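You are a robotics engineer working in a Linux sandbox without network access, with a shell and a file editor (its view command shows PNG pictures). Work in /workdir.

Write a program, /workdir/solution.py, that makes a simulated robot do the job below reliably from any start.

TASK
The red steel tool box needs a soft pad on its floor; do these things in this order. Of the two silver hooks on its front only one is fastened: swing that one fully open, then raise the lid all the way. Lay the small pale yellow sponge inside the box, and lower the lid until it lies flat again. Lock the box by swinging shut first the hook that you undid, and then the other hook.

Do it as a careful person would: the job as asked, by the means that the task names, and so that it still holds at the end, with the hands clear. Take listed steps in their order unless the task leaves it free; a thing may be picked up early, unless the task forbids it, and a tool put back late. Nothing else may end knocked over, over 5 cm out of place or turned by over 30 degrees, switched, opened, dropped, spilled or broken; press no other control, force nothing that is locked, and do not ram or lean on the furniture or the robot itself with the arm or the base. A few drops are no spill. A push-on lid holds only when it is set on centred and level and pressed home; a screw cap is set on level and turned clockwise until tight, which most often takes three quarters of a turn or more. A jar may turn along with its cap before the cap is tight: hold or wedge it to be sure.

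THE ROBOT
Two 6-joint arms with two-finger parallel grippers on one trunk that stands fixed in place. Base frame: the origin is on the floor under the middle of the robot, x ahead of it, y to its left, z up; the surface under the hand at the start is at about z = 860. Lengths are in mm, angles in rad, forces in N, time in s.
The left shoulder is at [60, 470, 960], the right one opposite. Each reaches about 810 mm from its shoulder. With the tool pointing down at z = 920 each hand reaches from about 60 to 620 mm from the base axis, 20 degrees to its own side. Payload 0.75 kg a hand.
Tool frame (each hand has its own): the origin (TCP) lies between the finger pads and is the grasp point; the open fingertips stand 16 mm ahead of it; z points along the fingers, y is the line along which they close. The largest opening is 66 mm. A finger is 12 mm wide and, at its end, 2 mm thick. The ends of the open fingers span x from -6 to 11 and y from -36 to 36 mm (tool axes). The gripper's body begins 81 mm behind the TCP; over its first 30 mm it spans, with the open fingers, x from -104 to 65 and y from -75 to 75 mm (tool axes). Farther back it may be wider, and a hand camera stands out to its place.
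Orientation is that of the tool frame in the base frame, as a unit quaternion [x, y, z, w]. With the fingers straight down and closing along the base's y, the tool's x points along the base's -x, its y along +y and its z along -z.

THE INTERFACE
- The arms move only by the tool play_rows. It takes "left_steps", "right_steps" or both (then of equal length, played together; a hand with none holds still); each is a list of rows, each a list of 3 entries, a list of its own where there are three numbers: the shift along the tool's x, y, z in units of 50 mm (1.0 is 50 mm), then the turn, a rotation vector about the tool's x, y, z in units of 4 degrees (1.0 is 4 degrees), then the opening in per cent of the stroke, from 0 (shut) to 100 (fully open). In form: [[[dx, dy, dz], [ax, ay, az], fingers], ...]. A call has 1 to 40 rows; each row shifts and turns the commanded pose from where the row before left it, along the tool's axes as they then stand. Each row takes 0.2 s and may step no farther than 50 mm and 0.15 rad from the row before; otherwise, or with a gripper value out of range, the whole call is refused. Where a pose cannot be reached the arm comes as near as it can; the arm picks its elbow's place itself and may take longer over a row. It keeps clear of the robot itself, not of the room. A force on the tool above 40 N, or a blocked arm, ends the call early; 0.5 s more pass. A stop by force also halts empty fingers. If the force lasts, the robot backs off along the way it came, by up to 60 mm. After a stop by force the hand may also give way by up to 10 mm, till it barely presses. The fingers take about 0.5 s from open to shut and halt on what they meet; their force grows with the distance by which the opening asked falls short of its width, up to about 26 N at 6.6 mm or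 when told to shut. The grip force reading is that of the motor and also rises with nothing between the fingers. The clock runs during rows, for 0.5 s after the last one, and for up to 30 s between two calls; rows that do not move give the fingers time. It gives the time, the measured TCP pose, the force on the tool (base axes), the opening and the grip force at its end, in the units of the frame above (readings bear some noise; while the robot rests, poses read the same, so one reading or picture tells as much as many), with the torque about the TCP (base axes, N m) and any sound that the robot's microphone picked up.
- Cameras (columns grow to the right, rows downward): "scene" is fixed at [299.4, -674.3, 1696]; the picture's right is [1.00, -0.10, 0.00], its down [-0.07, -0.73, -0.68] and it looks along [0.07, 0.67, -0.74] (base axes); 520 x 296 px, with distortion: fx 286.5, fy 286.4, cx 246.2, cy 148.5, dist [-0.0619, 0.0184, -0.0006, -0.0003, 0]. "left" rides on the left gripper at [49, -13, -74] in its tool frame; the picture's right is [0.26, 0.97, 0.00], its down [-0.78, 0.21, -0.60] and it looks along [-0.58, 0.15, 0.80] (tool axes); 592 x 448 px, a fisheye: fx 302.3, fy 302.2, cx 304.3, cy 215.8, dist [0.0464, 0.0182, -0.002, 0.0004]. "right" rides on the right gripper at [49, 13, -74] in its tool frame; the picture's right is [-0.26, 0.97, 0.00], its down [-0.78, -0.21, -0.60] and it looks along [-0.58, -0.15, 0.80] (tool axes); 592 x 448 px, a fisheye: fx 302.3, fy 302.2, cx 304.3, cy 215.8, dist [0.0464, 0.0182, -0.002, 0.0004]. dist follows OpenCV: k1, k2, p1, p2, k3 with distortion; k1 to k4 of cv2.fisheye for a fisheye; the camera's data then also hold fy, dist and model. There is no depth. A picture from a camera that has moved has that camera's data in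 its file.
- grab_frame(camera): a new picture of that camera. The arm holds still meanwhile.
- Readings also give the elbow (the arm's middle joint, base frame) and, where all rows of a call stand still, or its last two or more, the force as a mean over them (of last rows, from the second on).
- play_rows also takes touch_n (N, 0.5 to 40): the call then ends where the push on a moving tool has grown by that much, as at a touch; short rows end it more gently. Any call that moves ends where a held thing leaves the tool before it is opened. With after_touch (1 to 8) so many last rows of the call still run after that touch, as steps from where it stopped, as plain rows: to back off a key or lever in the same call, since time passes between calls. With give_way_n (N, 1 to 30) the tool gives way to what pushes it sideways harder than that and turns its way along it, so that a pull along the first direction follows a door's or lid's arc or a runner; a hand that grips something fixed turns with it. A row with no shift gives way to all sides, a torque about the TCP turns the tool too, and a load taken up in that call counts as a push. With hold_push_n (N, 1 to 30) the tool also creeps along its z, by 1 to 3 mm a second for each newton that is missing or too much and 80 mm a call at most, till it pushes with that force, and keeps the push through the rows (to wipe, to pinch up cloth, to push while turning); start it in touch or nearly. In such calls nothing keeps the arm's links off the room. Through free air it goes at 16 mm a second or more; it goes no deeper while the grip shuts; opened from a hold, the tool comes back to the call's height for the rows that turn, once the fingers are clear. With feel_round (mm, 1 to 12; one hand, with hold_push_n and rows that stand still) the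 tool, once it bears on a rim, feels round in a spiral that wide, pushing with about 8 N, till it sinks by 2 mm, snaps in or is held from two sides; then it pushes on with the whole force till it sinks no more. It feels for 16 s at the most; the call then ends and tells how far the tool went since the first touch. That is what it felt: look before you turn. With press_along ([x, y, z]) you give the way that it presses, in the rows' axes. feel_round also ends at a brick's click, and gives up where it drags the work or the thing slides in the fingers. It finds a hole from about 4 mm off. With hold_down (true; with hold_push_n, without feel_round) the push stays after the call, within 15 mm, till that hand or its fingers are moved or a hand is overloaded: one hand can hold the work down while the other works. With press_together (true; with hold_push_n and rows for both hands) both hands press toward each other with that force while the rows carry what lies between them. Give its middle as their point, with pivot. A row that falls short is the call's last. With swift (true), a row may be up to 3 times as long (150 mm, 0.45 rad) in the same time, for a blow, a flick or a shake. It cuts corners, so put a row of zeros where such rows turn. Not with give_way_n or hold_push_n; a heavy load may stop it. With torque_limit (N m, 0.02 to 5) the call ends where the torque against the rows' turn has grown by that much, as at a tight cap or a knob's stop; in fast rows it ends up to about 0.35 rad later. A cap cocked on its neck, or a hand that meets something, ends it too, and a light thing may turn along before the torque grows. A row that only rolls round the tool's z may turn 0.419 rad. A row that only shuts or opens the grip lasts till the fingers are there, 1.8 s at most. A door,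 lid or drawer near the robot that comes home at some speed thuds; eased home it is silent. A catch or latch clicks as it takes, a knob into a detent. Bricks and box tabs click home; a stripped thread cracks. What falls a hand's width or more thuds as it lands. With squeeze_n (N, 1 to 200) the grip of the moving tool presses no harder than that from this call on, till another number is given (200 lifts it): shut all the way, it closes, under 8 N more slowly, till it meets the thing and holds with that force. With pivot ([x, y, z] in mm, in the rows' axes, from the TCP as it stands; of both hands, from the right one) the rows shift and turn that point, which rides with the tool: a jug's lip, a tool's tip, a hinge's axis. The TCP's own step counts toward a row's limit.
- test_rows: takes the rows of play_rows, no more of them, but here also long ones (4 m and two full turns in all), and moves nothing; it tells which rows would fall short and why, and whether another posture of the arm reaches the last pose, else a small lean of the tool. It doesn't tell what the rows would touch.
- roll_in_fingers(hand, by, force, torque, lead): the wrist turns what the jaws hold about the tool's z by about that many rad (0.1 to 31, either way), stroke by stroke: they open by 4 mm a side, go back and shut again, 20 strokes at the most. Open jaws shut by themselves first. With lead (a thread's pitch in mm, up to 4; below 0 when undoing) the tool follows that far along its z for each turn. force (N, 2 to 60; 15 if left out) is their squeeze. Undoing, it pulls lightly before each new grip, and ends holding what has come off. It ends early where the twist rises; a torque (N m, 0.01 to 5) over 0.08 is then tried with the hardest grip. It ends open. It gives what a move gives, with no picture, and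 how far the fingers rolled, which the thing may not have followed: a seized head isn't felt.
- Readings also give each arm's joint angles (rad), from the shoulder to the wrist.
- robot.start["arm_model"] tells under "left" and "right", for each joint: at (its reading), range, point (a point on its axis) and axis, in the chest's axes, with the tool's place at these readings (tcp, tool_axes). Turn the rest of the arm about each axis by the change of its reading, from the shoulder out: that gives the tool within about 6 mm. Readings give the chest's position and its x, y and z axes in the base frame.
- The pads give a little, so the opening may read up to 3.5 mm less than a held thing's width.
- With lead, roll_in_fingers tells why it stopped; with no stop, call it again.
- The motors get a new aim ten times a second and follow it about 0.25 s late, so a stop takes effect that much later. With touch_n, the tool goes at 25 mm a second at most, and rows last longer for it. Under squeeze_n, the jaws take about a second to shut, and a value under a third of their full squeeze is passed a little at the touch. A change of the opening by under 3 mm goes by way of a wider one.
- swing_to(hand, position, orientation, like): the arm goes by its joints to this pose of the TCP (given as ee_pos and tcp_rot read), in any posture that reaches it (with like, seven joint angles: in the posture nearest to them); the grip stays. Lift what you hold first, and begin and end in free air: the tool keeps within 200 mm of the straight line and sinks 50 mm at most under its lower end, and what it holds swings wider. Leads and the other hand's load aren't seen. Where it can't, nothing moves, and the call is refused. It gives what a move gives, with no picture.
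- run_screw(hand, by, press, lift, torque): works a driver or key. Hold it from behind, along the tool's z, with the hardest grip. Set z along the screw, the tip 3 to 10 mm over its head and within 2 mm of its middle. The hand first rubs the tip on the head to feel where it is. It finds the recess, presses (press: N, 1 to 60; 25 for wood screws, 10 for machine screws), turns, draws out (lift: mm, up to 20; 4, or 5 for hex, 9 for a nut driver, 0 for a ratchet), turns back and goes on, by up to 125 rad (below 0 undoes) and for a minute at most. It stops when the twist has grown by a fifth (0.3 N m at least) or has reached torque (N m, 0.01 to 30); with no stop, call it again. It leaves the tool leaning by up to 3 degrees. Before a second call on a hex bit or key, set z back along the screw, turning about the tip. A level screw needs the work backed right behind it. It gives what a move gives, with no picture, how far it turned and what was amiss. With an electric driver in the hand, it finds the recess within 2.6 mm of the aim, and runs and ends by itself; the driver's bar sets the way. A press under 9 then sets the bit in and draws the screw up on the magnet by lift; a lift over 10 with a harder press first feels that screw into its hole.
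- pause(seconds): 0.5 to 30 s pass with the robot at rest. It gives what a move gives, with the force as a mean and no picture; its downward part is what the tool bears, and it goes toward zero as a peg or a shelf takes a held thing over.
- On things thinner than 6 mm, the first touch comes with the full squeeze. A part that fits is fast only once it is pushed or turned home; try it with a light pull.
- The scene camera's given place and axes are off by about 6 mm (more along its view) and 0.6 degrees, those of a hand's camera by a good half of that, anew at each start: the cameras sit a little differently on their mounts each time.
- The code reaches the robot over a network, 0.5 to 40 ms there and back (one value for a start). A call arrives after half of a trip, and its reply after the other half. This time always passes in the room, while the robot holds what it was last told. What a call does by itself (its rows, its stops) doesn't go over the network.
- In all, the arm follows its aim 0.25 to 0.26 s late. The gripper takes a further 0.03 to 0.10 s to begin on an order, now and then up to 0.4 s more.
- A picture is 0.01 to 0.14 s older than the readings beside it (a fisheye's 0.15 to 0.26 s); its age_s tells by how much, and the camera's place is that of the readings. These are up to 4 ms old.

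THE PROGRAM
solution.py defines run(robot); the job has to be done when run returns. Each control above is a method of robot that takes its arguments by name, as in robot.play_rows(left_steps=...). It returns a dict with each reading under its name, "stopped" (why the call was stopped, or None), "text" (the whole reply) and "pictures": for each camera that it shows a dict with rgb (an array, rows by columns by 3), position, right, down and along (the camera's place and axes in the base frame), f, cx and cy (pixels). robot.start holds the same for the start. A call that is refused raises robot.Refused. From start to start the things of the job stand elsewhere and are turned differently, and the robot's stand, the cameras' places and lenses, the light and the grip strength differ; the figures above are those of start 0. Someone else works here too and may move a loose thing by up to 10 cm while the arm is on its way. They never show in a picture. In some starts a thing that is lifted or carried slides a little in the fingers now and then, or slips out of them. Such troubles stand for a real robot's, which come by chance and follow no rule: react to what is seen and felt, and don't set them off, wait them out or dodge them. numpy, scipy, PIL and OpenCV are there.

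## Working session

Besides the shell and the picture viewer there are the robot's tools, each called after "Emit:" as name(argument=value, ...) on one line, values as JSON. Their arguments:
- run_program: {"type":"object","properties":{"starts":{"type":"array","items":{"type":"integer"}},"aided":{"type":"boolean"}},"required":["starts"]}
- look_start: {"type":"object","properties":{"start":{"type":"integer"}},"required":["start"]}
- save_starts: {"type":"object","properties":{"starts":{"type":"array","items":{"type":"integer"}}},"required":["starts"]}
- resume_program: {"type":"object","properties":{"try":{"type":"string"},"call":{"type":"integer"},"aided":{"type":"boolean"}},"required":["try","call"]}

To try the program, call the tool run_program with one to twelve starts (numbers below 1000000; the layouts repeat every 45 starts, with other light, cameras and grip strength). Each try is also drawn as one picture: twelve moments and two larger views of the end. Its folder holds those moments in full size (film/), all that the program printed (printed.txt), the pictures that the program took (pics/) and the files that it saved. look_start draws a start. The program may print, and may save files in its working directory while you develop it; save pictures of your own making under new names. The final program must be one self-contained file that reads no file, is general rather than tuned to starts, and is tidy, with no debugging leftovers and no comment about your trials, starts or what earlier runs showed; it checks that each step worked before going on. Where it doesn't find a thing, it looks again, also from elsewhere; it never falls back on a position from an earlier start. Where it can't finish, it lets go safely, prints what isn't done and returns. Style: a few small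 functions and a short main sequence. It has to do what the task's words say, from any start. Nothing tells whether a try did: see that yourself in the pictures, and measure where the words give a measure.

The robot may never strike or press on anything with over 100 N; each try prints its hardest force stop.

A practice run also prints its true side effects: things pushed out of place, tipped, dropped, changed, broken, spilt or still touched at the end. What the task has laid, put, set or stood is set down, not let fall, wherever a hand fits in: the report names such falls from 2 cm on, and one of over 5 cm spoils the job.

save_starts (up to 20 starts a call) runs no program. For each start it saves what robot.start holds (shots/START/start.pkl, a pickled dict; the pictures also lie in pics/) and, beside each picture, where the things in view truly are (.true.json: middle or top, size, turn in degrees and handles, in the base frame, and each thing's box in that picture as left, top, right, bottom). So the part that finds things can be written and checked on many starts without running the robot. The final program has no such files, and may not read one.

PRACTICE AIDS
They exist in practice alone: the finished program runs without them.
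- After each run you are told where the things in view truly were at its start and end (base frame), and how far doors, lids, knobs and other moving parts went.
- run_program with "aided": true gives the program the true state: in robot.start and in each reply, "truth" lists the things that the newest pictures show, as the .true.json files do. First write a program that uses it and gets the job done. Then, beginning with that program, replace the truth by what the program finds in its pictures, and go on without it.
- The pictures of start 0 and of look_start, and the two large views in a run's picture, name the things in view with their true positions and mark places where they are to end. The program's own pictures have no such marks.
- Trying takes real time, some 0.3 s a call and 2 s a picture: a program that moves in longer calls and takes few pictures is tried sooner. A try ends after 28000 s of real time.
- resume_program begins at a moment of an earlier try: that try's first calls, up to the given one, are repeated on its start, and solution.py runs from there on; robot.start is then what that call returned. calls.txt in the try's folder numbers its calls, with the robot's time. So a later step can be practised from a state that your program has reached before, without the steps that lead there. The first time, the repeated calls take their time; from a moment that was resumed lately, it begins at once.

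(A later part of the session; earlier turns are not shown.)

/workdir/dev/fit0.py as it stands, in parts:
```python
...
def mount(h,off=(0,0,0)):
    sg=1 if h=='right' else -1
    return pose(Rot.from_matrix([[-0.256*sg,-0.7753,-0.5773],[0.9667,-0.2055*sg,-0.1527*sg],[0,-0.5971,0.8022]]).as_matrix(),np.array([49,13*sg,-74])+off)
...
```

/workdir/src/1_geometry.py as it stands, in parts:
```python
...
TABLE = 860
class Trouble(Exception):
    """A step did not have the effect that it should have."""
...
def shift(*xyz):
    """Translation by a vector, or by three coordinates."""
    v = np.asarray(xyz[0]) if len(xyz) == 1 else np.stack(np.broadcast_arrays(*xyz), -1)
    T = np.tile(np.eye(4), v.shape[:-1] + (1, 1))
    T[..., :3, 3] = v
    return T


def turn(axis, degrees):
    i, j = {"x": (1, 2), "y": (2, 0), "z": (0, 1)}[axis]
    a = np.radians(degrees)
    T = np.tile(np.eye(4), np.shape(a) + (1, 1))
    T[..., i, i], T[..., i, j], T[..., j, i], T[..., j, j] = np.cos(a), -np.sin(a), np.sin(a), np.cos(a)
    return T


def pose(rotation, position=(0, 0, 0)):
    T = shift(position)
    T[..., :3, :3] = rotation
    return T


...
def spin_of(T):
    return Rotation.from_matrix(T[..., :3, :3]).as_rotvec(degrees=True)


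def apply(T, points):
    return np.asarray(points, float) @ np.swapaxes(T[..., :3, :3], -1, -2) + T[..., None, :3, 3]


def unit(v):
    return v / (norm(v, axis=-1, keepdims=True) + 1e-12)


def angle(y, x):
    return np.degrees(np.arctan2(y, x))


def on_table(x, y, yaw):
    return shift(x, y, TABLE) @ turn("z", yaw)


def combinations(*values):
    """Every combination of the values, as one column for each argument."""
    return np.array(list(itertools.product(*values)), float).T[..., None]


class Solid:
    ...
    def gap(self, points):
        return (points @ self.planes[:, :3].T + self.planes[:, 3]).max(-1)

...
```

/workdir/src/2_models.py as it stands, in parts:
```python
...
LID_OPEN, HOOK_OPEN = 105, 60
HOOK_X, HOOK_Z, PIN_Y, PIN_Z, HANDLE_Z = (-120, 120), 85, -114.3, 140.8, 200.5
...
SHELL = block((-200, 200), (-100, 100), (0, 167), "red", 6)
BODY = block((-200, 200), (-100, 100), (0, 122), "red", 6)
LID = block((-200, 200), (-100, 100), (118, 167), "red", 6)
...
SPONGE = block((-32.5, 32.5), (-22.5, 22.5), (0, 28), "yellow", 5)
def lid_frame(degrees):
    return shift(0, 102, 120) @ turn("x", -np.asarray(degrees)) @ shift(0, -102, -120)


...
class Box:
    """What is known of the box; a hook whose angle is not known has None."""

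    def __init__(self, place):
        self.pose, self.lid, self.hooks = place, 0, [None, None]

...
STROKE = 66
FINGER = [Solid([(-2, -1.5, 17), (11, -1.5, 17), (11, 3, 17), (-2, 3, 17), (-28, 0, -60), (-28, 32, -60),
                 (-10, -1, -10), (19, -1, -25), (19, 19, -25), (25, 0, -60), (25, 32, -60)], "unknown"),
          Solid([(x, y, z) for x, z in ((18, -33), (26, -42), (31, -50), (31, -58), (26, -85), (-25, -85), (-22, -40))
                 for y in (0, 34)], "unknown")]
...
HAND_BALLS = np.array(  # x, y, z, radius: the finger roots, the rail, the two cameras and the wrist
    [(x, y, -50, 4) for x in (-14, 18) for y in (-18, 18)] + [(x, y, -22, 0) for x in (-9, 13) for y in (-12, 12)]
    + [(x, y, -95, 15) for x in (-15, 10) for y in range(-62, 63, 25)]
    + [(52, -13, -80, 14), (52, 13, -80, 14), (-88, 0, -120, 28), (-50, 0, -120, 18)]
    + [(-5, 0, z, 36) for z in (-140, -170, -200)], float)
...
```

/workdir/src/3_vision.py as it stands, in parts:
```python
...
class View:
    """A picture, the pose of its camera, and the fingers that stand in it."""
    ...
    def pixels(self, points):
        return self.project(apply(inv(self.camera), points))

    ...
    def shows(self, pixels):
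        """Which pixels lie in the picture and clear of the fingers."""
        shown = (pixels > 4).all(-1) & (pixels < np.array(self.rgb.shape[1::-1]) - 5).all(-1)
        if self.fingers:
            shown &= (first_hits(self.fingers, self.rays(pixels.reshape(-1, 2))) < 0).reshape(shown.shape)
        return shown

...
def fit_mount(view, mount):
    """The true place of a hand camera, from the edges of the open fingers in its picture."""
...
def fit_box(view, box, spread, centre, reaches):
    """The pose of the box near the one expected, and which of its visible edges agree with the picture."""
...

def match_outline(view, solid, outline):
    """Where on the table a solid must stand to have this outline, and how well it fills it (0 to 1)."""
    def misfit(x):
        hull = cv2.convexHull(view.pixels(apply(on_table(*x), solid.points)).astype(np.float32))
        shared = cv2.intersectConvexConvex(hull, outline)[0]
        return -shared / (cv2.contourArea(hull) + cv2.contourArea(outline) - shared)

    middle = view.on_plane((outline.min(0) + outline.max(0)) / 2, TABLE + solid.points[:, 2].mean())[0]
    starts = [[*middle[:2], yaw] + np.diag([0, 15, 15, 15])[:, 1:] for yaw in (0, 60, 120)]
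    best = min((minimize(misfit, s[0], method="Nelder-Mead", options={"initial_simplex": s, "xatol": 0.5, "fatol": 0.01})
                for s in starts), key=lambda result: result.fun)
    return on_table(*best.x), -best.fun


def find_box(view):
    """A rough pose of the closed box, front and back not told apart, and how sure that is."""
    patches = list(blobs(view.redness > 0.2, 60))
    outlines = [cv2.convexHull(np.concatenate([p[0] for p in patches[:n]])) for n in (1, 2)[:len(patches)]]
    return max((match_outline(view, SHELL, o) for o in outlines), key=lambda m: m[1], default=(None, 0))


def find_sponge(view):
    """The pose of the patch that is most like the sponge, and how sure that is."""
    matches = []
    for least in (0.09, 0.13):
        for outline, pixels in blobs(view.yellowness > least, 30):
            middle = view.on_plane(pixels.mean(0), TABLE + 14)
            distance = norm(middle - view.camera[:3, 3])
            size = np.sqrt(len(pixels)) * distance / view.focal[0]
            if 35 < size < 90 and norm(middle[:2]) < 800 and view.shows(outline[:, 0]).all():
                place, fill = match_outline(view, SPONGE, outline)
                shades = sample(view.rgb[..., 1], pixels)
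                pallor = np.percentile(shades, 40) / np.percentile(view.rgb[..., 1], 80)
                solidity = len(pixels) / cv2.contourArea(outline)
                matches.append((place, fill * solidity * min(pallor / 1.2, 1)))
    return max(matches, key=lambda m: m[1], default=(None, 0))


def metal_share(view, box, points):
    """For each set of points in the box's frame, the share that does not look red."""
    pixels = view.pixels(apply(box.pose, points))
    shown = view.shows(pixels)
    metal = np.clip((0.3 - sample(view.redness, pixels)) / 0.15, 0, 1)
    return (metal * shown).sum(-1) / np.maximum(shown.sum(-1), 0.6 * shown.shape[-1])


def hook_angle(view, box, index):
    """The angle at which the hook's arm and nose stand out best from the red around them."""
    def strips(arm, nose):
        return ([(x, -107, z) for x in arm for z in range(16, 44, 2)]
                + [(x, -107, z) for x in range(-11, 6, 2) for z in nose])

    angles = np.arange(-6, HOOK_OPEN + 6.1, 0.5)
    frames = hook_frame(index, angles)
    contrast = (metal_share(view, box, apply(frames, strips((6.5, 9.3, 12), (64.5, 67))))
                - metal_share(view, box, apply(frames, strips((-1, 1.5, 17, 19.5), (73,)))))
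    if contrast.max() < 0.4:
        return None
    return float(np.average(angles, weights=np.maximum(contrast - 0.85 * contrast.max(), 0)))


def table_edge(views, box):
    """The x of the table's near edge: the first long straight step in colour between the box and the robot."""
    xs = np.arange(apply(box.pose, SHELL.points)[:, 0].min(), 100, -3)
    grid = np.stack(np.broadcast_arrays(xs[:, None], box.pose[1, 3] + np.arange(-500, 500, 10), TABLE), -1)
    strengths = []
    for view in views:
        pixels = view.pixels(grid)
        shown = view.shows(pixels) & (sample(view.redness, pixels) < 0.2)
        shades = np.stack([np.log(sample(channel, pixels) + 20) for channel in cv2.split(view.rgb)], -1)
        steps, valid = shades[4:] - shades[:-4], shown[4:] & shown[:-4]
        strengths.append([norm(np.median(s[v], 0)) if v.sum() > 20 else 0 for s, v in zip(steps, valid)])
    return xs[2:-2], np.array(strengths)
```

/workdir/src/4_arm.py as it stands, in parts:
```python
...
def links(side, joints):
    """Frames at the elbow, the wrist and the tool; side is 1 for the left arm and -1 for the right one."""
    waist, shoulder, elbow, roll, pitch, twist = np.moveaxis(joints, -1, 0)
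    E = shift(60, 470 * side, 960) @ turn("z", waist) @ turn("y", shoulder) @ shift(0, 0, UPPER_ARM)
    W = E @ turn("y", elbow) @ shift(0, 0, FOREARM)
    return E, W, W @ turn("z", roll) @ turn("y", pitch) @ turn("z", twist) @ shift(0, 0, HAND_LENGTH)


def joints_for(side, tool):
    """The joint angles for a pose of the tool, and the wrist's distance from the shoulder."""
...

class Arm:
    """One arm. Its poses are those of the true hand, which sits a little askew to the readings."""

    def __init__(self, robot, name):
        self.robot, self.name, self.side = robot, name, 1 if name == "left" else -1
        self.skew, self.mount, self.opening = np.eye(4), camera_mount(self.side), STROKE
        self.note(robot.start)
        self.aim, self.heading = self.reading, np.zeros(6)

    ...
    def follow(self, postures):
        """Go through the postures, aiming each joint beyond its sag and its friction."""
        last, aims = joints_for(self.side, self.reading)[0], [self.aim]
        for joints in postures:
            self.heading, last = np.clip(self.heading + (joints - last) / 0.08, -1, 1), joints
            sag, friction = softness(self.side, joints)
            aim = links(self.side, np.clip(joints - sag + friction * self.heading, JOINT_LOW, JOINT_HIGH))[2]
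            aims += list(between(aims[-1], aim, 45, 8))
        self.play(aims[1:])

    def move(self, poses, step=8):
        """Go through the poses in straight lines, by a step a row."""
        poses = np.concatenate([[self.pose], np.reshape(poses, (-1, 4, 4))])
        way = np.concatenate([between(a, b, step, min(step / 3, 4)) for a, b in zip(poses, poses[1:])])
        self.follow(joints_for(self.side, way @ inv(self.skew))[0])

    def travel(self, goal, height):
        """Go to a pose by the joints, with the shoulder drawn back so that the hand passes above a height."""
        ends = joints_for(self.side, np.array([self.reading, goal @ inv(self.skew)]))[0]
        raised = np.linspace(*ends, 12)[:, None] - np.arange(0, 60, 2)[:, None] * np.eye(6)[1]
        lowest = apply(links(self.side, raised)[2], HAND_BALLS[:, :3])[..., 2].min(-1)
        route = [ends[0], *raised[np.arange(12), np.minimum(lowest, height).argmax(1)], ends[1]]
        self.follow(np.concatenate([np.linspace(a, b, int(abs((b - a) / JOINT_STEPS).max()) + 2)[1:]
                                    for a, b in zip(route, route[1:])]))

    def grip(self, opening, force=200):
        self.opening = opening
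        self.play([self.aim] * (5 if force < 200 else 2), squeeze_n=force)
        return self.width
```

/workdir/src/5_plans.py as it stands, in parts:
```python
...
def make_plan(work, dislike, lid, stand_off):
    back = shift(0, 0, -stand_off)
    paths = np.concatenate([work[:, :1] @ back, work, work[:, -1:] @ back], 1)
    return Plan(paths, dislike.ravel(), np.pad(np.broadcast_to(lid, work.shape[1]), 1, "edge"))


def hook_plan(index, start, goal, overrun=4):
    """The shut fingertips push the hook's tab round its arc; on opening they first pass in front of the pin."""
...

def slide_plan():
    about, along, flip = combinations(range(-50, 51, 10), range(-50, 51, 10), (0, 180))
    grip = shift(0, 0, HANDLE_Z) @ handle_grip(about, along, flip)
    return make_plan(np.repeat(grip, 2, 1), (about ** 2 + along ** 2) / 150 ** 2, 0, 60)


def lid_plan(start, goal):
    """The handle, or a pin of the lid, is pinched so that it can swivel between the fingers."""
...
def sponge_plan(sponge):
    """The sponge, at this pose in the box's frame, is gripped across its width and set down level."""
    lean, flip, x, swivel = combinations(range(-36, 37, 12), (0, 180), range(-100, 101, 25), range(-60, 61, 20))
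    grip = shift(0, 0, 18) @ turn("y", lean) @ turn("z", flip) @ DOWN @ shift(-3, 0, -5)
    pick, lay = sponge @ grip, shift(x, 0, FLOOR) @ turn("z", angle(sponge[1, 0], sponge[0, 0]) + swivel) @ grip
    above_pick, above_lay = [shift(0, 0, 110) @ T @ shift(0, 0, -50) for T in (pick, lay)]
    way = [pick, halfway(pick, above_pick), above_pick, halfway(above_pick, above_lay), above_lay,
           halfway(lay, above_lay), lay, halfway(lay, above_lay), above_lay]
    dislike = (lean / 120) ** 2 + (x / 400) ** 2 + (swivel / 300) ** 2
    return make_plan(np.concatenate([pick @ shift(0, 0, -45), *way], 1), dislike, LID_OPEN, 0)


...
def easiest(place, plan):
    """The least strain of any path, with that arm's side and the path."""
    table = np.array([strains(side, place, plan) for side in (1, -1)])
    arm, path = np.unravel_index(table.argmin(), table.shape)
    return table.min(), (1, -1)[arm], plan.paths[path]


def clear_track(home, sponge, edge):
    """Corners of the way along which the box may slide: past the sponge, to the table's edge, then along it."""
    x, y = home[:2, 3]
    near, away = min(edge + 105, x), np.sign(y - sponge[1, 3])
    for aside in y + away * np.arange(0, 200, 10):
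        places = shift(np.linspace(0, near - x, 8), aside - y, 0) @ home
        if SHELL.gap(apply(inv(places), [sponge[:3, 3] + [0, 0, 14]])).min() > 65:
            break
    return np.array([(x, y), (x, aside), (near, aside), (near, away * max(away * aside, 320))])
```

```bash
cd /workdir; python3 - <<'E'
s=open('src/5_plans.py').read()
a=s.index('def clear_track')
s=s[:a]+'''def clear_track(home, sponge, edge, swivel):
    """Corners (x, y, yaw) of the way along which the box may slide: past the sponge, to the table's edge, along it."""
    x, y, yaw = home
    near, away = min(edge + 105, x), np.sign(y - sponge[1, 3])
    for aside in y + away * np.r_[0, 25:200:10]:
        corners = np.array([home, (x, aside, yaw), (near, aside, yaw + swivel),
                            (near - 20, away * max(away * aside, 310), yaw + swivel)])
        places = on_table(*np.linspace(corners[1], corners[2], 8).T)
        if SHELL.gap(apply(inv(places), [sponge[:3, 3] + [0, 0, 14]])).min() > 65:
            break
    return corners


def point_on(track, station):
    return np.array([np.interp(station, range(len(track)), column) for column in track.T])


def choose_stations(track, hook_plans, sponge):
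    """The strain with the best stations on the track, the one for the hooks and the one for the lid and sponge."""
    stations = np.r_[0, 1.25:2:0.25, 2:3.01:0.125]
    points = np.array([point_on(track, station) for station in stations])
    hooks, lid = np.full((2, len(stations)), np.inf)
    for i, place in enumerate(on_table(*points.T)):
        if SHELL.gap(apply(inv(place), [(60, y, 900) for y in (-470, 470)])).min() > 125:
            hooks[i] = max(easiest(place, plan)[0] for plan in hook_plans)
            lid[i] = max(easiest(place, plan)[0] for plan in (lid_plan(0, LID_OPEN), sponge_plan(inv(place) @ sponge)))
    gaps = norm(points[:, None, :2] - points[:, :2], axis=-1)
    effort = 0.15 * (gaps > 0) + gaps / 1500
    total = (hooks + effort[0] / 2)[:, None] + (lid + effort[0] / 2) + effort
    i, j = np.unravel_index(total.argmin(), total.shape)
    return max(hooks[i], lid[j]), stations[i], stations[j]


'''
s=s.replace('''def slide_plan():
''','''def slide_plan(offset):
''').replace("grip = shift(0, 0, HANDLE_Z) @ handle_grip","grip = shift(offset, 0, HANDLE_Z) @ handle_grip")
s=s.replace("*way], 1), dislike, LID_OPEN, 0)","*way], 1), dislike, LID_OPEN, 0)").replace("np.concatenate([pick @ shift(0, 0, -45), *way], 1), dislike, LID_OPEN, 0)","np.concatenate(way, 1), dislike, LID_OPEN, (70, 0))")
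s=s.replace('''    back = shift(0, 0, -stand_off)
    paths = np.concatenate([work[:, :1] @ back, work, work[:, -1:] @ back], 1)
''','''    before, after = shift(0, 0, -np.broadcast_to(stand_off, 2))
    paths = np.concatenate([work[:, :1] @ before, work, work[:, -1:] @ after], 1)
''')
open('src/5_plans.py','w').write(s)

s=open('src/4_arm.py').read()
s=s.replace('''        last, aims = joints_for(self.side, self.reading)[0], [self.aim]
        for joints in postures:
''','''        last, aims = joints_for(self.side, self.reading)[0], [self.aim]
        for joints in eased(np.array([last, *postures])):
''')
s=s.replace('''class Arm:''','''def eased(postures):
    """The same way, begun and ended slowly."""
    count = len(postures) + 3
    speeds = np.minimum(np.minimum(np.arange(count) + 1.5, np.arange(count, 0, -1)), 5)
    stations = np.cumsum(speeds) / speeds.sum() * (len(postures) - 1)
    return np.array([np.interp(stations, range(len(postures)), joint) for joint in postures.T]).T


class Arm:''')
s=s.replace('''        lowest = apply(links(self.side, raised)[2], HAND_BALLS[:, :3])[..., 2].min(-1)
''','''        lowest = apply(links(self.side, raised)[2], [*HAND_BALLS[:, :3], (0, 0, 0)])[..., 2].min(-1) - 20
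''')
open('src/4_arm.py','w').write(s)

s=open('src/3_vision.py').read()
s=s.replace('''def match_outline(view, solid, outline):
    """Where on the table a solid must stand''','''def match_outline(view, points, outline, yaws=(0, 60, 120)):
    """Where on the table a thing must stand''').replace("on_table(*x), solid.points)","on_table(*x), points)").replace("TABLE + solid.points[:, 2].mean()","TABLE + points[:, 2].mean()").replace("for yaw in (0, 60, 120)]","for yaw in yaws]")
s=s.replace("match_outline(view, SPONGE, outline)","match_outline(view, SPONGE.points, outline)")
s=s.replace('''def find_box(view):
    """A rough pose of the closed box, front and back not told apart, and how sure that is."""''','''def find_box(view, lid, yaws):
    """A rough pose of the box with its lid at this angle, and how sure that is."""
    points = np.concatenate([BODY.points, apply(lid_frame(lid), LID.points)])''').replace("match_outline(view, SHELL, o)","match_outline(view, points, o, yaws)")
s=s.replace('''    return xs[2:-2], np.array(strengths)
''','''    strengths = np.sort(strengths, 0)[-2]
    print('edge',[(int(x),round(float(v),2)) for x,v in zip(xs[2:-2],strengths) if v>0.1][::2]) #DBG
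    if strengths.max() < 0.15:
        raise Trouble("the table's edge was not seen")
    return xs[2:-2][np.argmax(strengths > max(0.15, strengths.max() / 2))] - 5
''')
s=s.replace('''def hook_angle(''','''def front_evidence(views, box):
    """Positive where the hooks' discs are seen on what is taken for the front, negative where they are missing."""
    discs = [(x + dx, -108, HOOK_Z + dz) for x in HOOK_X for dx in (-6, 0, 6) for dz in (-6, 0, 6)]
    evidence = 0
    for view in views:
        facing = -unit(apply(inv(box.pose), [view.camera[:3, 3]])[0] - discs[13])[1]
        evidence += max(facing - 0.15, 0) * view.shows(view.pixels(apply(box.pose, discs))).mean() * (
            metal_share(view, box, discs) - 0.35)
    return evidence


def hook_angle(''')
open('src/3_vision.py','w').write(s)
s=open('src/1_geometry.py').read()
s=s.replace('''def combinations''','''def flat(T):
    """The x, y and yaw of a pose."""
    return np.array([T[0, 3], T[1, 3], angle(T[1, 0], T[0, 0])])


def combinations''')
open('src/1_geometry.py','w').write(s)
E
cat > src/6_job.py <<'E'
# ---------------------------------------------------------------- the job

class Job:
    """The two arms, what is known of the box and the sponge, and the steps of the work."""

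    def __init__(self, robot):
        self.robot, self.arms = robot, {1: Arm(robot, "left"), -1: Arm(robot, "right")}
        self.box = self.sponge = self.track = self.stations = None
        self.station, self.busy = 0, list(self.arms.values())
        for arm in self.arms.values():
            arm.mount, arm.mount_quality = fit_mount(View(robot.start["pictures"][arm.name]), arm.mount)
            print('mount', arm.name, arm.mount[:3, 3].round(1), round(arm.mount_quality, 2)) #DBG

    # ------------------------------------------------------------ seeing

    def register(self, arm, view, spread=(10, 1.5), yaw=None):
        """Fit the box to an arm's picture. The box stands level, so what tilt is left is the hand's own."""
        seen, agree = fit_box(view, self.box, spread, inv(arm.mount)[:3, 3], (50, 30, 15, 8, 5, 3, 3))
        dbg_look(self, arm, view, seen, agree) #DBG
        if agree.sum() < 40 or agree.mean() < 0.55:
            raise Trouble(f"the {arm.name} camera does not show the box where it was expected")
        tcp = shift(arm.pose[:3, 3])
        levelled = tcp @ turn("z", flat(seen)[2] if yaw is None else yaw) @ pose(seen[:3, :3].T) @ inv(tcp)
        self.box.pose, arm.skew = levelled @ seen, inv(arm.reading) @ levelled @ arm.pose
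        view.camera = arm.pose @ arm.mount
        return view

    def look(self, arm):
        return self.register(arm, arm.view())

    def survey(self):
        """Find the box, its lid and the sponge anew with all three cameras."""
        self.park()
        scene = View(self.robot.grab_frame(camera="scene")["pictures"]["scene"])
        views = [scene] + [arm.view() for arm in self.arms.values()]
        first = self.box is None
        lids, yaws = ([0], (0, 60, 120)) if first else ([0, LID_OPEN], [flat(self.box.pose)[2]])
        place, fill, lid = max(((*find_box(view, lid, yaws), lid) for view in views for lid in lids), key=lambda m: m[1])
        if fill < 0.6:
            raise Trouble("the box was not found")
        box = Box(place, lid, [None, None] if first else self.box.hooks)
        seen, agree = fit_box(scene, box, (25, 1.5), apply(inv(scene.camera), [place[:3, 3]])[0], (15, 8, 5, 3, 3))
        if agree.sum() > 100 and agree.mean() > 0.5:
            box.pose = on_table(*flat(seen))
        self.box, yaw = box, flat(box.pose)[2]
        print('survey', round(fill, 2), lid, flat(box.pose).round(1), agree.mean().round(2)) #DBG
        for arm, view in zip(self.arms.values(), views[1:]):
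            self.register(arm, view, (25, 4), yaw)
        turned = Box(box.pose @ turn("z", 180), 0, box.hooks)
        if first: print('front', front_evidence(views[1:], box), front_evidence(views[1:], turned)) #DBG
        if first and front_evidence(views[1:], turned) > front_evidence(views[1:], box):
            self.box = turned
        sponge, sureness = max(map(find_sponge, views), key=lambda m: m[1])
        self.sponge = sponge if sureness > 0.65 else None
        print('sponge', sureness, None if sponge is None else flat(sponge).round()) #DBG
        return views

    def measure_hook(self, arm, index):
        view, self.box.hooks[index] = arm.view(), None
        for _ in range(2):
            self.box.hooks[index] = hook_angle(self.register(arm, view), self.box, index)
        print('hook', index, self.box.hooks[index]) #DBG
        if self.box.hooks[index] is None:
            raise Trouble("a hook could not be made out")
        return self.box.hooks[index]

    # ------------------------------------------------------------ getting there

    def travel(self, arm, goal):
        arm.travel(goal, TABLE + (355 if self.box and self.box.lid else 255))

    def park(self, but=None):
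        for arm in [arm for arm in self.busy if arm is not but]:
            self.travel(arm, shift(190, 380 * arm.side, 1270) @ turn("z", -45 * arm.side) @ turn("y", 152))
            arm.grip(STROKE)
            self.busy.remove(arm)

    def choose(self, plan, places=None):
        """The arm and the path that suit a plan best; the other arm goes out of the way."""
        strain, side, path = easiest(self.box.pose if places is None else places, plan)
        print('plan', side, round(strain, 2), joints_for(side, (self.box.pose if places is None else places) @ path)[1].max().round(), path[1, :3, 2].round(2), path[-2, :3, 2].round(2)) #DBG
        if strain > 4:
            raise Trouble("no arm can reach the work")
        self.park(but=self.arms[side])
        self.busy = [self.arms[side]]
        return self.arms[side], path

    def home_in(self, arm, target, tolerance=1.5):
        """Move to a pose in the box's frame, and look and correct until the hand is there."""
        for _ in range(3):
            arm.move(self.box.pose @ target, 6)
            self.look(arm)
            print('   off', ((inv(self.box.pose) @ arm.pose)[:3, 3] - target[:3, 3]).round(1)) #DBG
            if norm((inv(self.box.pose @ target) @ arm.pose)[:3, 3]) < tolerance:
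                return

    def approach(self, plan, opening, places=None):
        arm, path = self.choose(plan, places)
        arm.grip(opening)
        self.travel(arm, self.box.pose @ path[0])
        self.look(arm)
        return arm, path

    def pinch(self, arm, path, opening, tolerance):
        """Go on from the path's first pose and take hold of the handle or the pin."""
        arm.grip(opening)
        self.home_in(arm, path[1] @ shift(0, 0, -28), tolerance)
        arm.move(self.box.pose @ path[1], 5)
        width = arm.grip(0)
        print('pinch', width, ((inv(self.box.pose) @ arm.pose)[:3, 3] - path[1, :3, 3]).round(1)) #DBG
        if not 2.5 < width < 15:
            raise Trouble("the fingers shut on nothing that they should hold")

    def carry(self, arm, poses, step):
        """Take what the fingers hold through the poses; after a stop, go on as long as it is still held."""
        held = arm.width
        for attempt in range(3):
            try:
                arm.move(poses, step)
                break
            except Trouble as trouble:
                print('carry', trouble) #DBG
                if attempt == 2 or arm.width < held / 2:
                    raise
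                poses = poses[min(norm((poses - arm.pose)[:, :3, 3], axis=1).argmin() + 1, len(poses) - 1):]
        print('carried', arm.width, (arm.pose - poses[-1])[:3, 3].round(1)) #DBG
        if arm.width < held / 2:
            raise Trouble("the fingers lost their hold")

    def withdraw(self, arm, opening, target):
        arm.grip(opening)
        arm.move(target)
        arm.grip(STROKE)

    # ------------------------------------------------------------ the steps

    def prepare(self):
        """Find everything, and choose where the box has to stand for the hooks and for the lid."""
        self.box = None
        views = self.survey()
        if self.sponge is None:
            raise Trouble("the sponge was not found")
        edge, options = table_edge(views, self.box), []
        hook_plans = [hook_plan(index, *way) for index in (0, 1) for way in ((0, HOOK_OPEN), (HOOK_OPEN, 0))]
        for swivel in (0, 12, 24):
            track = clear_track(flat(self.box.pose), self.sponge, edge, swivel)
            options.append((*choose_stations(track, hook_plans, self.sponge), track))
            if options[-1][0] < 0.8:
                break
        strain, *self.stations, self.track = min(options, key=lambda option: option[0])
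        print('track', edge, self.track.round().tolist(), round(strain, 2), self.stations) #DBG

    def slide(self, goal):
        """Slide the box by its handle; gripped beside its middle, it turns on the way."""
        for _ in range(3):
            x, y, yaw = flat(inv(self.box.pose) @ on_table(*goal))
            if np.hypot(x, y) < 18:
                return
            offset = np.clip(np.radians(yaw) * 110 ** 2 * y / (y ** 2 + 50 ** 2 + x ** 2), -30, 30)
            motion = shift(x, y, 0) @ turn("z", np.degrees(offset * y / 110 ** 2))
            arm, path = self.approach(slide_plan(offset), STROKE, self.box.pose @ np.array([np.eye(4)] * 2 + [motion] * 2))
            self.pinch(arm, path, 40, 4)
            before = self.box.pose #DBG
            self.box.pose = shift(0, 0, self.box.pose[2, 3] - TABLE) @ on_table(*goal[:2], flat(self.box.pose @ motion)[2])
            beyond = shift(8 * unit((self.box.pose @ path[1] - arm.pose)[:3, 3]))
            self.carry(arm, np.array([beyond @ self.box.pose @ path[1], self.box.pose @ path[1]]), 10)
            self.withdraw(arm, 40, self.box.pose @ path[-1])
            self.register(arm, arm.view(), (15, 6))
            print('slid', np.round([x, y, yaw]), 'offset', round(offset), 'got', flat(inv(before) @ self.box.pose).round(1)) #DBG
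        raise Trouble("the box does not slide to where it should")

    def go_to(self, station):
        """Slide the box along its track, corner by corner."""
        while self.station != station:
            corner = np.floor(self.station) + 1 if station > self.station else np.ceil(self.station) - 1
            stop = np.clip(corner, *sorted((self.station, station)))
            self.slide(point_on(self.track, stop))
            self.station = stop

    def fastened_hook(self):
        self.go_to(self.stations[0])
        for index in (0, 1):
            arm, _ = self.approach(hook_plan(index, *((0, HOOK_OPEN), (HOOK_OPEN, 0))[index]), 0)
            self.measure_hook(arm, index)
        return int(np.argmin(self.box.hooks))

    def swing_hook(self, index, goal):
        self.go_to(self.stations[0])
        for overrun in (4, 7, 10):
            start = self.box.hooks[index]
            start = HOOK_OPEN - goal if start is None else start
            arm, path = self.approach(hook_plan(index, start, goal, overrun), 0)
            self.home_in(arm, path[1] @ shift(0, 0, -14))
            self.box.hooks[index] = None
            arm.move(self.box.pose @ path[1:-1], 4)
            print('pushed', ((inv(self.box.pose) @ arm.pose)[:3, 3] - path[-2, :3, 3]).round(1)) #DBG
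            arm.move(self.box.pose @ np.array([path[-3], path[-1]]))
            if abs(self.measure_hook(arm, index) - goal) < 2.5:
                self.box.hooks[index] = goal
                return
        raise Trouble("the hook did not swing all the way")

    def swing_lid(self, goal):
        if self.box.lid == goal:
            return
        self.go_to(self.stations[1])
        arm, path = self.approach(lid_plan(self.box.lid, goal), STROKE)
        self.pinch(arm, path, 26, 1.5)
        self.carry(arm, self.box.pose @ path[2:-1], 8)
        self.box.lid = goal
        self.withdraw(arm, 26, self.box.pose @ path[-1])
        self.look(arm)

    def lay_sponge(self):
        for _ in range(4):
            if self.sponge is None:
                self.survey()
            if self.sponge is None:
                raise Trouble("the sponge was not found")
            arm, path = self.choose(sponge_plan(inv(self.box.pose) @ self.sponge))
            path = self.box.pose @ path
            arm.grip(STROKE)
            self.travel(arm, path[0])
            expected, (seen, sureness) = self.sponge, find_sponge(arm.view())
            self.sponge = seen if sureness > 0.7 else None
            print('sponge', sureness, None if seen is None else flat(inv(expected) @ seen).round()) #DBG
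            if self.sponge is not None:
                x, y, yaw = flat(inv(expected) @ seen)
                yaw = (yaw + 90) % 180 - 90
                if np.hypot(x, y) < 20 and abs(yaw) < 15:
                    break
        else:
            raise Trouble("the sponge could not be pinned down")
        path[:3] = expected @ shift(x, y, 0) @ turn("z", yaw) @ inv(expected) @ path[:3]
        arm.move(path[:2], 6)
        self.sponge = None
        width = arm.grip(0, 12)
        print('width', width) #DBG
        if not 20 < width < 55:
            raise Trouble("the fingers missed the sponge")
        self.carry(arm, path[2:8], 10)
        self.withdraw(arm, STROKE, path[8:])
        seen, sureness = find_sponge(self.look(arm))
        print('laid', sureness, None if seen is None else flat(inv(self.box.pose) @ seen).round()) #DBG
        if sureness < 0.5 or SHELL.gap(apply(inv(self.box.pose) @ seen, [(0, 0, 80)]))[0] > 0:
            raise Trouble("the sponge is not seen in the box")

    # ------------------------------------------------------------ setbacks

    def let_go(self):
        for arm in self.busy:
            if self.box and arm.pose[2, 3] < TABLE + 340:
                self.withdraw(arm, max(arm.opening, min(arm.width + 20, STROKE)), arm.pose @ shift(0, 0, -45))

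    def persist(self, step, *arguments):
        """Do a step; after a setback let go, find everything anew and try again."""
        for attempt in range(4):
            try:
                if attempt:
                    self.let_go()
                    self.survey()
                print('==', step.__name__, arguments) #DBG
                return step(*arguments)
            except Trouble as trouble:
                print(f"{step.__name__}: {trouble}")
        raise Trouble(f"gave up at {step.__name__}")


def run(robot):
    job = Job(robot)
    dbg_start(job) #DBG
    try:
        job.persist(job.prepare)
        first = job.persist(job.fastened_hook)
        job.persist(job.swing_hook, first, HOOK_OPEN)
        job.persist(job.swing_lid, LID_OPEN)
        job.persist(job.lay_sponge)
        job.persist(job.swing_lid, 0)
        job.persist(job.swing_hook, first, 0)
        job.persist(job.swing_hook, 1 - first, 0)
        job.persist(job.go_to, 0)
    except Trouble as trouble:
        print(trouble)
        job.let_go()
    job.park()
E
python3 - <<'E'
s=open('/workdir/src/2_models.py').read()
s=s.replace('''    def __init__(self, place):
        self.pose, self.lid, self.hooks = place, 0, [None, None]''','''    def __init__(self, place, lid, hooks):
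        self.pose, self.lid, self.hooks = place, lid, hooks''')
open('/workdir/src/2_models.py','w').write(s)
E
cat > dev/dbg.py <<'E'


import pickle, time
np.set_printoptions(suppress=True, linewidth=200, legacy='1.25')
LOOKS = []
def dbg_start(job):
    robot = job.robot
    class Spy:
        start = robot.start
        def __getattr__(s, k):
            def call(**kw):
                r = getattr(robot, k)(**kw); Spy.last = r
                if k == 'play_rows':
                    h = 'left' if 'left_steps' in kw else 'right'
                    CALLS.append((r['clock'], h, len(kw[h + '_steps']), r[h + '_ft_force'], r[h + '_gripper_width'], r[h + '_ee_pos']))
                    if r.get('sound') or 'thud' in r['text'] or 'click' in r['text']: print('   sound', r['clock'], r.get('sound') or [l for l in r['text'].split('\n') if 'thud' in l or 'click' in l])
                    if r['stopped']: print('   STOP', r['clock'], r['stopped'], r[h + '_ft_force'])
                    if norm(r[h + '_ft_force']) > 28: print('   F', r['clock'], r[h + '_ft_force'])
                return r
            return call
    job.robot = Spy()
    for a in job.arms.values(): a.robot = job.robot
CALLS = []
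def dbg_look(job, arm, view, seen, agree):
    r = job.robot.last; tr = {t['name']: t for t in r.get('truth', [])} if hasattr(job.robot, 'last') else {}
    d = inv(job.box.pose) @ seen; tcp = (inv(seen) @ arm.pose)[:3, 3] - (inv(job.box.pose) @ arm.pose)[:3, 3]
    n = len(LOOKS)
    LOOKS.append(dict(name=arm.name, camera=view.camera, fingers=[(FINGER.index(s), T) for s, T in view.fingers], prior=job.box.pose, seen=seen, lid=job.box.lid, hooks=list(job.box.hooks), mount=arm.mount, pose=arm.pose, pic=view.picture, truth=tr, agree=agree))
    with open(f'look{n:03d}.pkl', 'wb') as f: pickle.dump(LOOKS[-1], f)
    if VERBOSE or agree.mean() < 0.7: print(f'  look{n}', arm.name[0], f'{agree.sum()}/{len(agree)}', tcp.round(1), spin_of(d).round(1), *[f"{k.split()[0] if 'latch' in k else 'lid'}={t['now']}" for k, t in tr.items() if 'tool box' in k and 'now' in t])
E
cat > mk.sh <<'E'
# mk.sh [v|q|final]: v = verbose debug, q = debug without per-look lines, final = clean
cd /workdir
if [ "$1" = final ]; then cat src/*.py | grep -v '#DBG$' > solution.py
else (cat src/*.py dev/dbg.py; [ "$1" = v ] && echo VERBOSE=True || echo VERBOSE=False) > solution.py; fi
python3 -c "import ast;ast.parse(open('solution.py').read())"; wc -l solution.py
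E
bash mk.sh v
cat > /tmp/s.py <<'E'
exec(open('/workdir/solution.py').read())
for s in (9,13,19,43):
    o=pickle.load(open(f'runs/010_start{s}/survey.pkl','rb')); st=pickle.load(open(f'shots/{s}/start.pkl','rb'))
    class R:
        start=st
        last={}
        def grab_frame(self,camera): return {'pictures':{camera:o['scene'] if camera=='scene' else o[camera][1]}}
    j=Job(R()); j.busy=[]
    for a in j.arms.values(): a.reading=o[a.name][0]
    import os; os.chdir('/tmp'); t=time.time(); j.prepare(); os.chdir('/workdir'); print(time.time()-t,[spin_of(a.skew).round(1) for a in j.arms.values()])
E
python3 /tmp/s.py
```

```text
1020 solution.py
mount left [ 51.2 -11.6 -74.3] 1.0
mount right [ 49.3  15.  -78.9] 0.98
survey 0.99 0 [569.  -37.7  93.8] 0.98
  look0 l 305/305 [ 8.2 12.7  0.4] [-1.5 -2.   3.6]
  look1 r 280/297 [2.6 8.  6.7] [ 2.3  1.1 -2.3]
front 0.0 -0.2727777899887485
sponge 0.6866898480555206 [ 426. -361.   79.]
edge [(303, 0.25), (297, 0.16), (291, 0.32), (285, 0.2), (204, 0.14), (183, 0.25), (177, 0.3), (171, 0.21)]
track 295.59295419669627 [[590.0, -47.0, 94.0], [590.0, -47.0, 94.0], [401.0, -47.0, 94.0], [381.0, 310.0, 94.0]] 1.02 [3.0, 2.125]
13.123091220855713 [array([ 4.1, -0.5,  1.4]), array([-0.7, -2.5, -2.2])]
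mount left [ 47.6 -14.8 -72.9] 0.98
mount right [ 52.   11.7 -73.7] 0.97
survey 0.99 0 [448.3 152.4 -75.4] 0.97
  look2 l 400/442 [  1.7 -14.8   7.3] [-1.4  2.9  0.5]
  look3 r 381/400 [-11.3   6.2  -1. ] [-0.1 -2.6 -2.6]
front 0.25822511366527756 0.0
sponge 0.9322049951652586 [ 352. -181.  -80.]
edge [(211, 0.14), (205, 0.91), (199, 0.68), (193, 0.21), (187, 0.11), (181, 0.49), (175, 0.32)]
track 203.1949356538413 [[459.0, 145.0, -75.0], [459.0, 145.0, -75.0], [308.0, 145.0, -75.0], [288.0, 310.0, -75.0]] 0.36 [2.0, 2.0]
11.731293439865112 [array([ 0.5, -3.2,  0.3]), array([-3.3, -1.4, -0.7])]
mount left [ 47.  -12.2 -73.9] 1.0
mount right [ 42.4  12.4 -70.9] 0.86
survey 0.97 0 [ 485.4 -108.5   90.4] 1.0
  look4 l 271/271 [-2.5  6.9  1. ] [-1.2 -1.7 -0.2]
  look5 r 308/310 [-0.1  4.4 -1. ] [1.2 2.  1.3]
front 0.0 0.30671301302336457
sponge 0.8192299840165832 [ 352. -271.   95.]
edge [(386, 0.2), (380, 0.12), (206, 0.58), (200, 1.47), (194, 0.1), (182, 0.25), (176, 0.16)]
track 198.45929441911653 [[497.0, -106.0, -90.0], [497.0, -1.0, -90.0], [303.0, -1.0, -90.0], [283.0, 310.0, -90.0]] 0.06 [2.125, 2.125]
16.671302556991577 [array([ 1.5, -0.4, -1.4]), array([ 0.3, -2.2,  1.4])]
mount left [ 48.6 -14.8 -74.4] 1.0
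mount right [ 52.1  11.8 -69.5] 0.81
survey 0.97 0 [447.7 -55.9 109.4] 0.95
  look6 l 248/248 [3.6 3.5 8. ] [ 4.1 -2.1  4.6]
  look7 r 297/297 [ -5.6   2.6 -12.5] [ 0.9 -0.2 -0.2]
front 0.0 -0.1809545651912668
sponge 0.8803527855388597 [ 348. -362.   97.]
edge [(206, 0.59), (200, 0.58), (194, 0.58), (188, 0.11), (179, 0.26), (173, 0.21)]
track 201.90739510979688 [[453.0, -52.0, 109.0], [453.0, -52.0, 109.0], [307.0, -52.0, 109.0], [287.0, 310.0, 109.0]] 1.12 [2.625, 2.375]
17.64598560333252 [array([ 0.4, -3.8,  5.3]), array([ 0.4, -0.8, -0.5])]
```

```bash
cd /workdir && ls && wc -l src/*.py && cat mk.sh && cat dev/dbg.py
```

```text
dev
mk.sh
pics
runs
sheet.py
shots
solution.py
src
start0
tab.py
tab2.py
  131 src/1_geometry.py
   68 src/2_models.py
  244 src/3_vision.py
  118 src/4_arm.py
  143 src/5_plans.py
  285 src/6_job.py
  989 total
# mk.sh [v|q|final]: v = verbose debug, q = debug without per-look lines, final = clean
cd /workdir
if [ "$1" = final ]; then cat src/*.py | grep -v '#DBG$' > solution.py
else (cat src/*.py dev/dbg.py; [ "$1" = v ] && echo VERBOSE=True || echo VERBOSE=False) > solution.py; fi
python3 -c "import ast;ast.parse(open('solution.py').read())"; wc -l solution.py


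import pickle, time
np.set_printoptions(suppress=True, linewidth=200, legacy='1.25')
LOOKS = []
def dbg_start(job):
    robot = job.robot
    class Spy:
        start = robot.start
        def __getattr__(s, k):
            def call(**kw):
                r = getattr(robot, k)(**kw); Spy.last = r
                if k == 'play_rows':
                    h = 'left' if 'left_steps' in kw else 'right'
                    CALLS.append((r['clock'], h, len(kw[h + '_steps']), r[h + '_ft_force'], r[h + '_gripper_width'], r[h + '_ee_pos']))
                    if r.get('sound') or 'thud' in r['text'] or 'click' in r['text']: print('   sound', r['clock'], r.get('sound') or [l for l in r['text'].split('\n') if 'thud' in l or 'click' in l])
                    if r['stopped']: print('   STOP', r['clock'], r['stopped'], r[h + '_ft_force'])
                    if norm(r[h + '_ft_force']) > 28: print('   F', r['clock'], r[h + '_ft_force'])
                return r
            return call
    job.robot = Spy()
    for a in job.arms.values(): a.robot = job.robot
CALLS = []
def dbg_look(job, arm, view, seen, agree):
    r = job.robot.last; tr = {t['name']: t for t in r.get('truth', [])} if hasattr(job.robot, 'last') else {}
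    d = inv(job.box.pose) @ seen; tcp = (inv(seen) @ arm.pose)[:3, 3] - (inv(job.box.pose) @ arm.pose)[:3, 3]
    n = len(LOOKS)
    LOOKS.append(dict(name=arm.name, camera=view.camera, fingers=[(FINGER.index(s), T) for s, T in view.fingers], prior=job.box.pose, seen=seen, lid=job.box.lid, hooks=list(job.box.hooks), mount=arm.mount, pose=arm.pose, pic=view.picture, truth=tr, agree=agree))
    with open(f'look{n:03d}.pkl', 'wb') as f: pickle.dump(LOOKS[-1], f)
    if VERBOSE or agree.mean() < 0.7: print(f'  look{n}', arm.name[0], f'{agree.sum()}/{len(agree)}', tcp.round(1), spin_of(d).round(1), *[f"{k.split()[0] if 'latch' in k else 'lid'}={t['now']}" for k, t in tr.items() if 'tool box' in k and 'now' in t])
```

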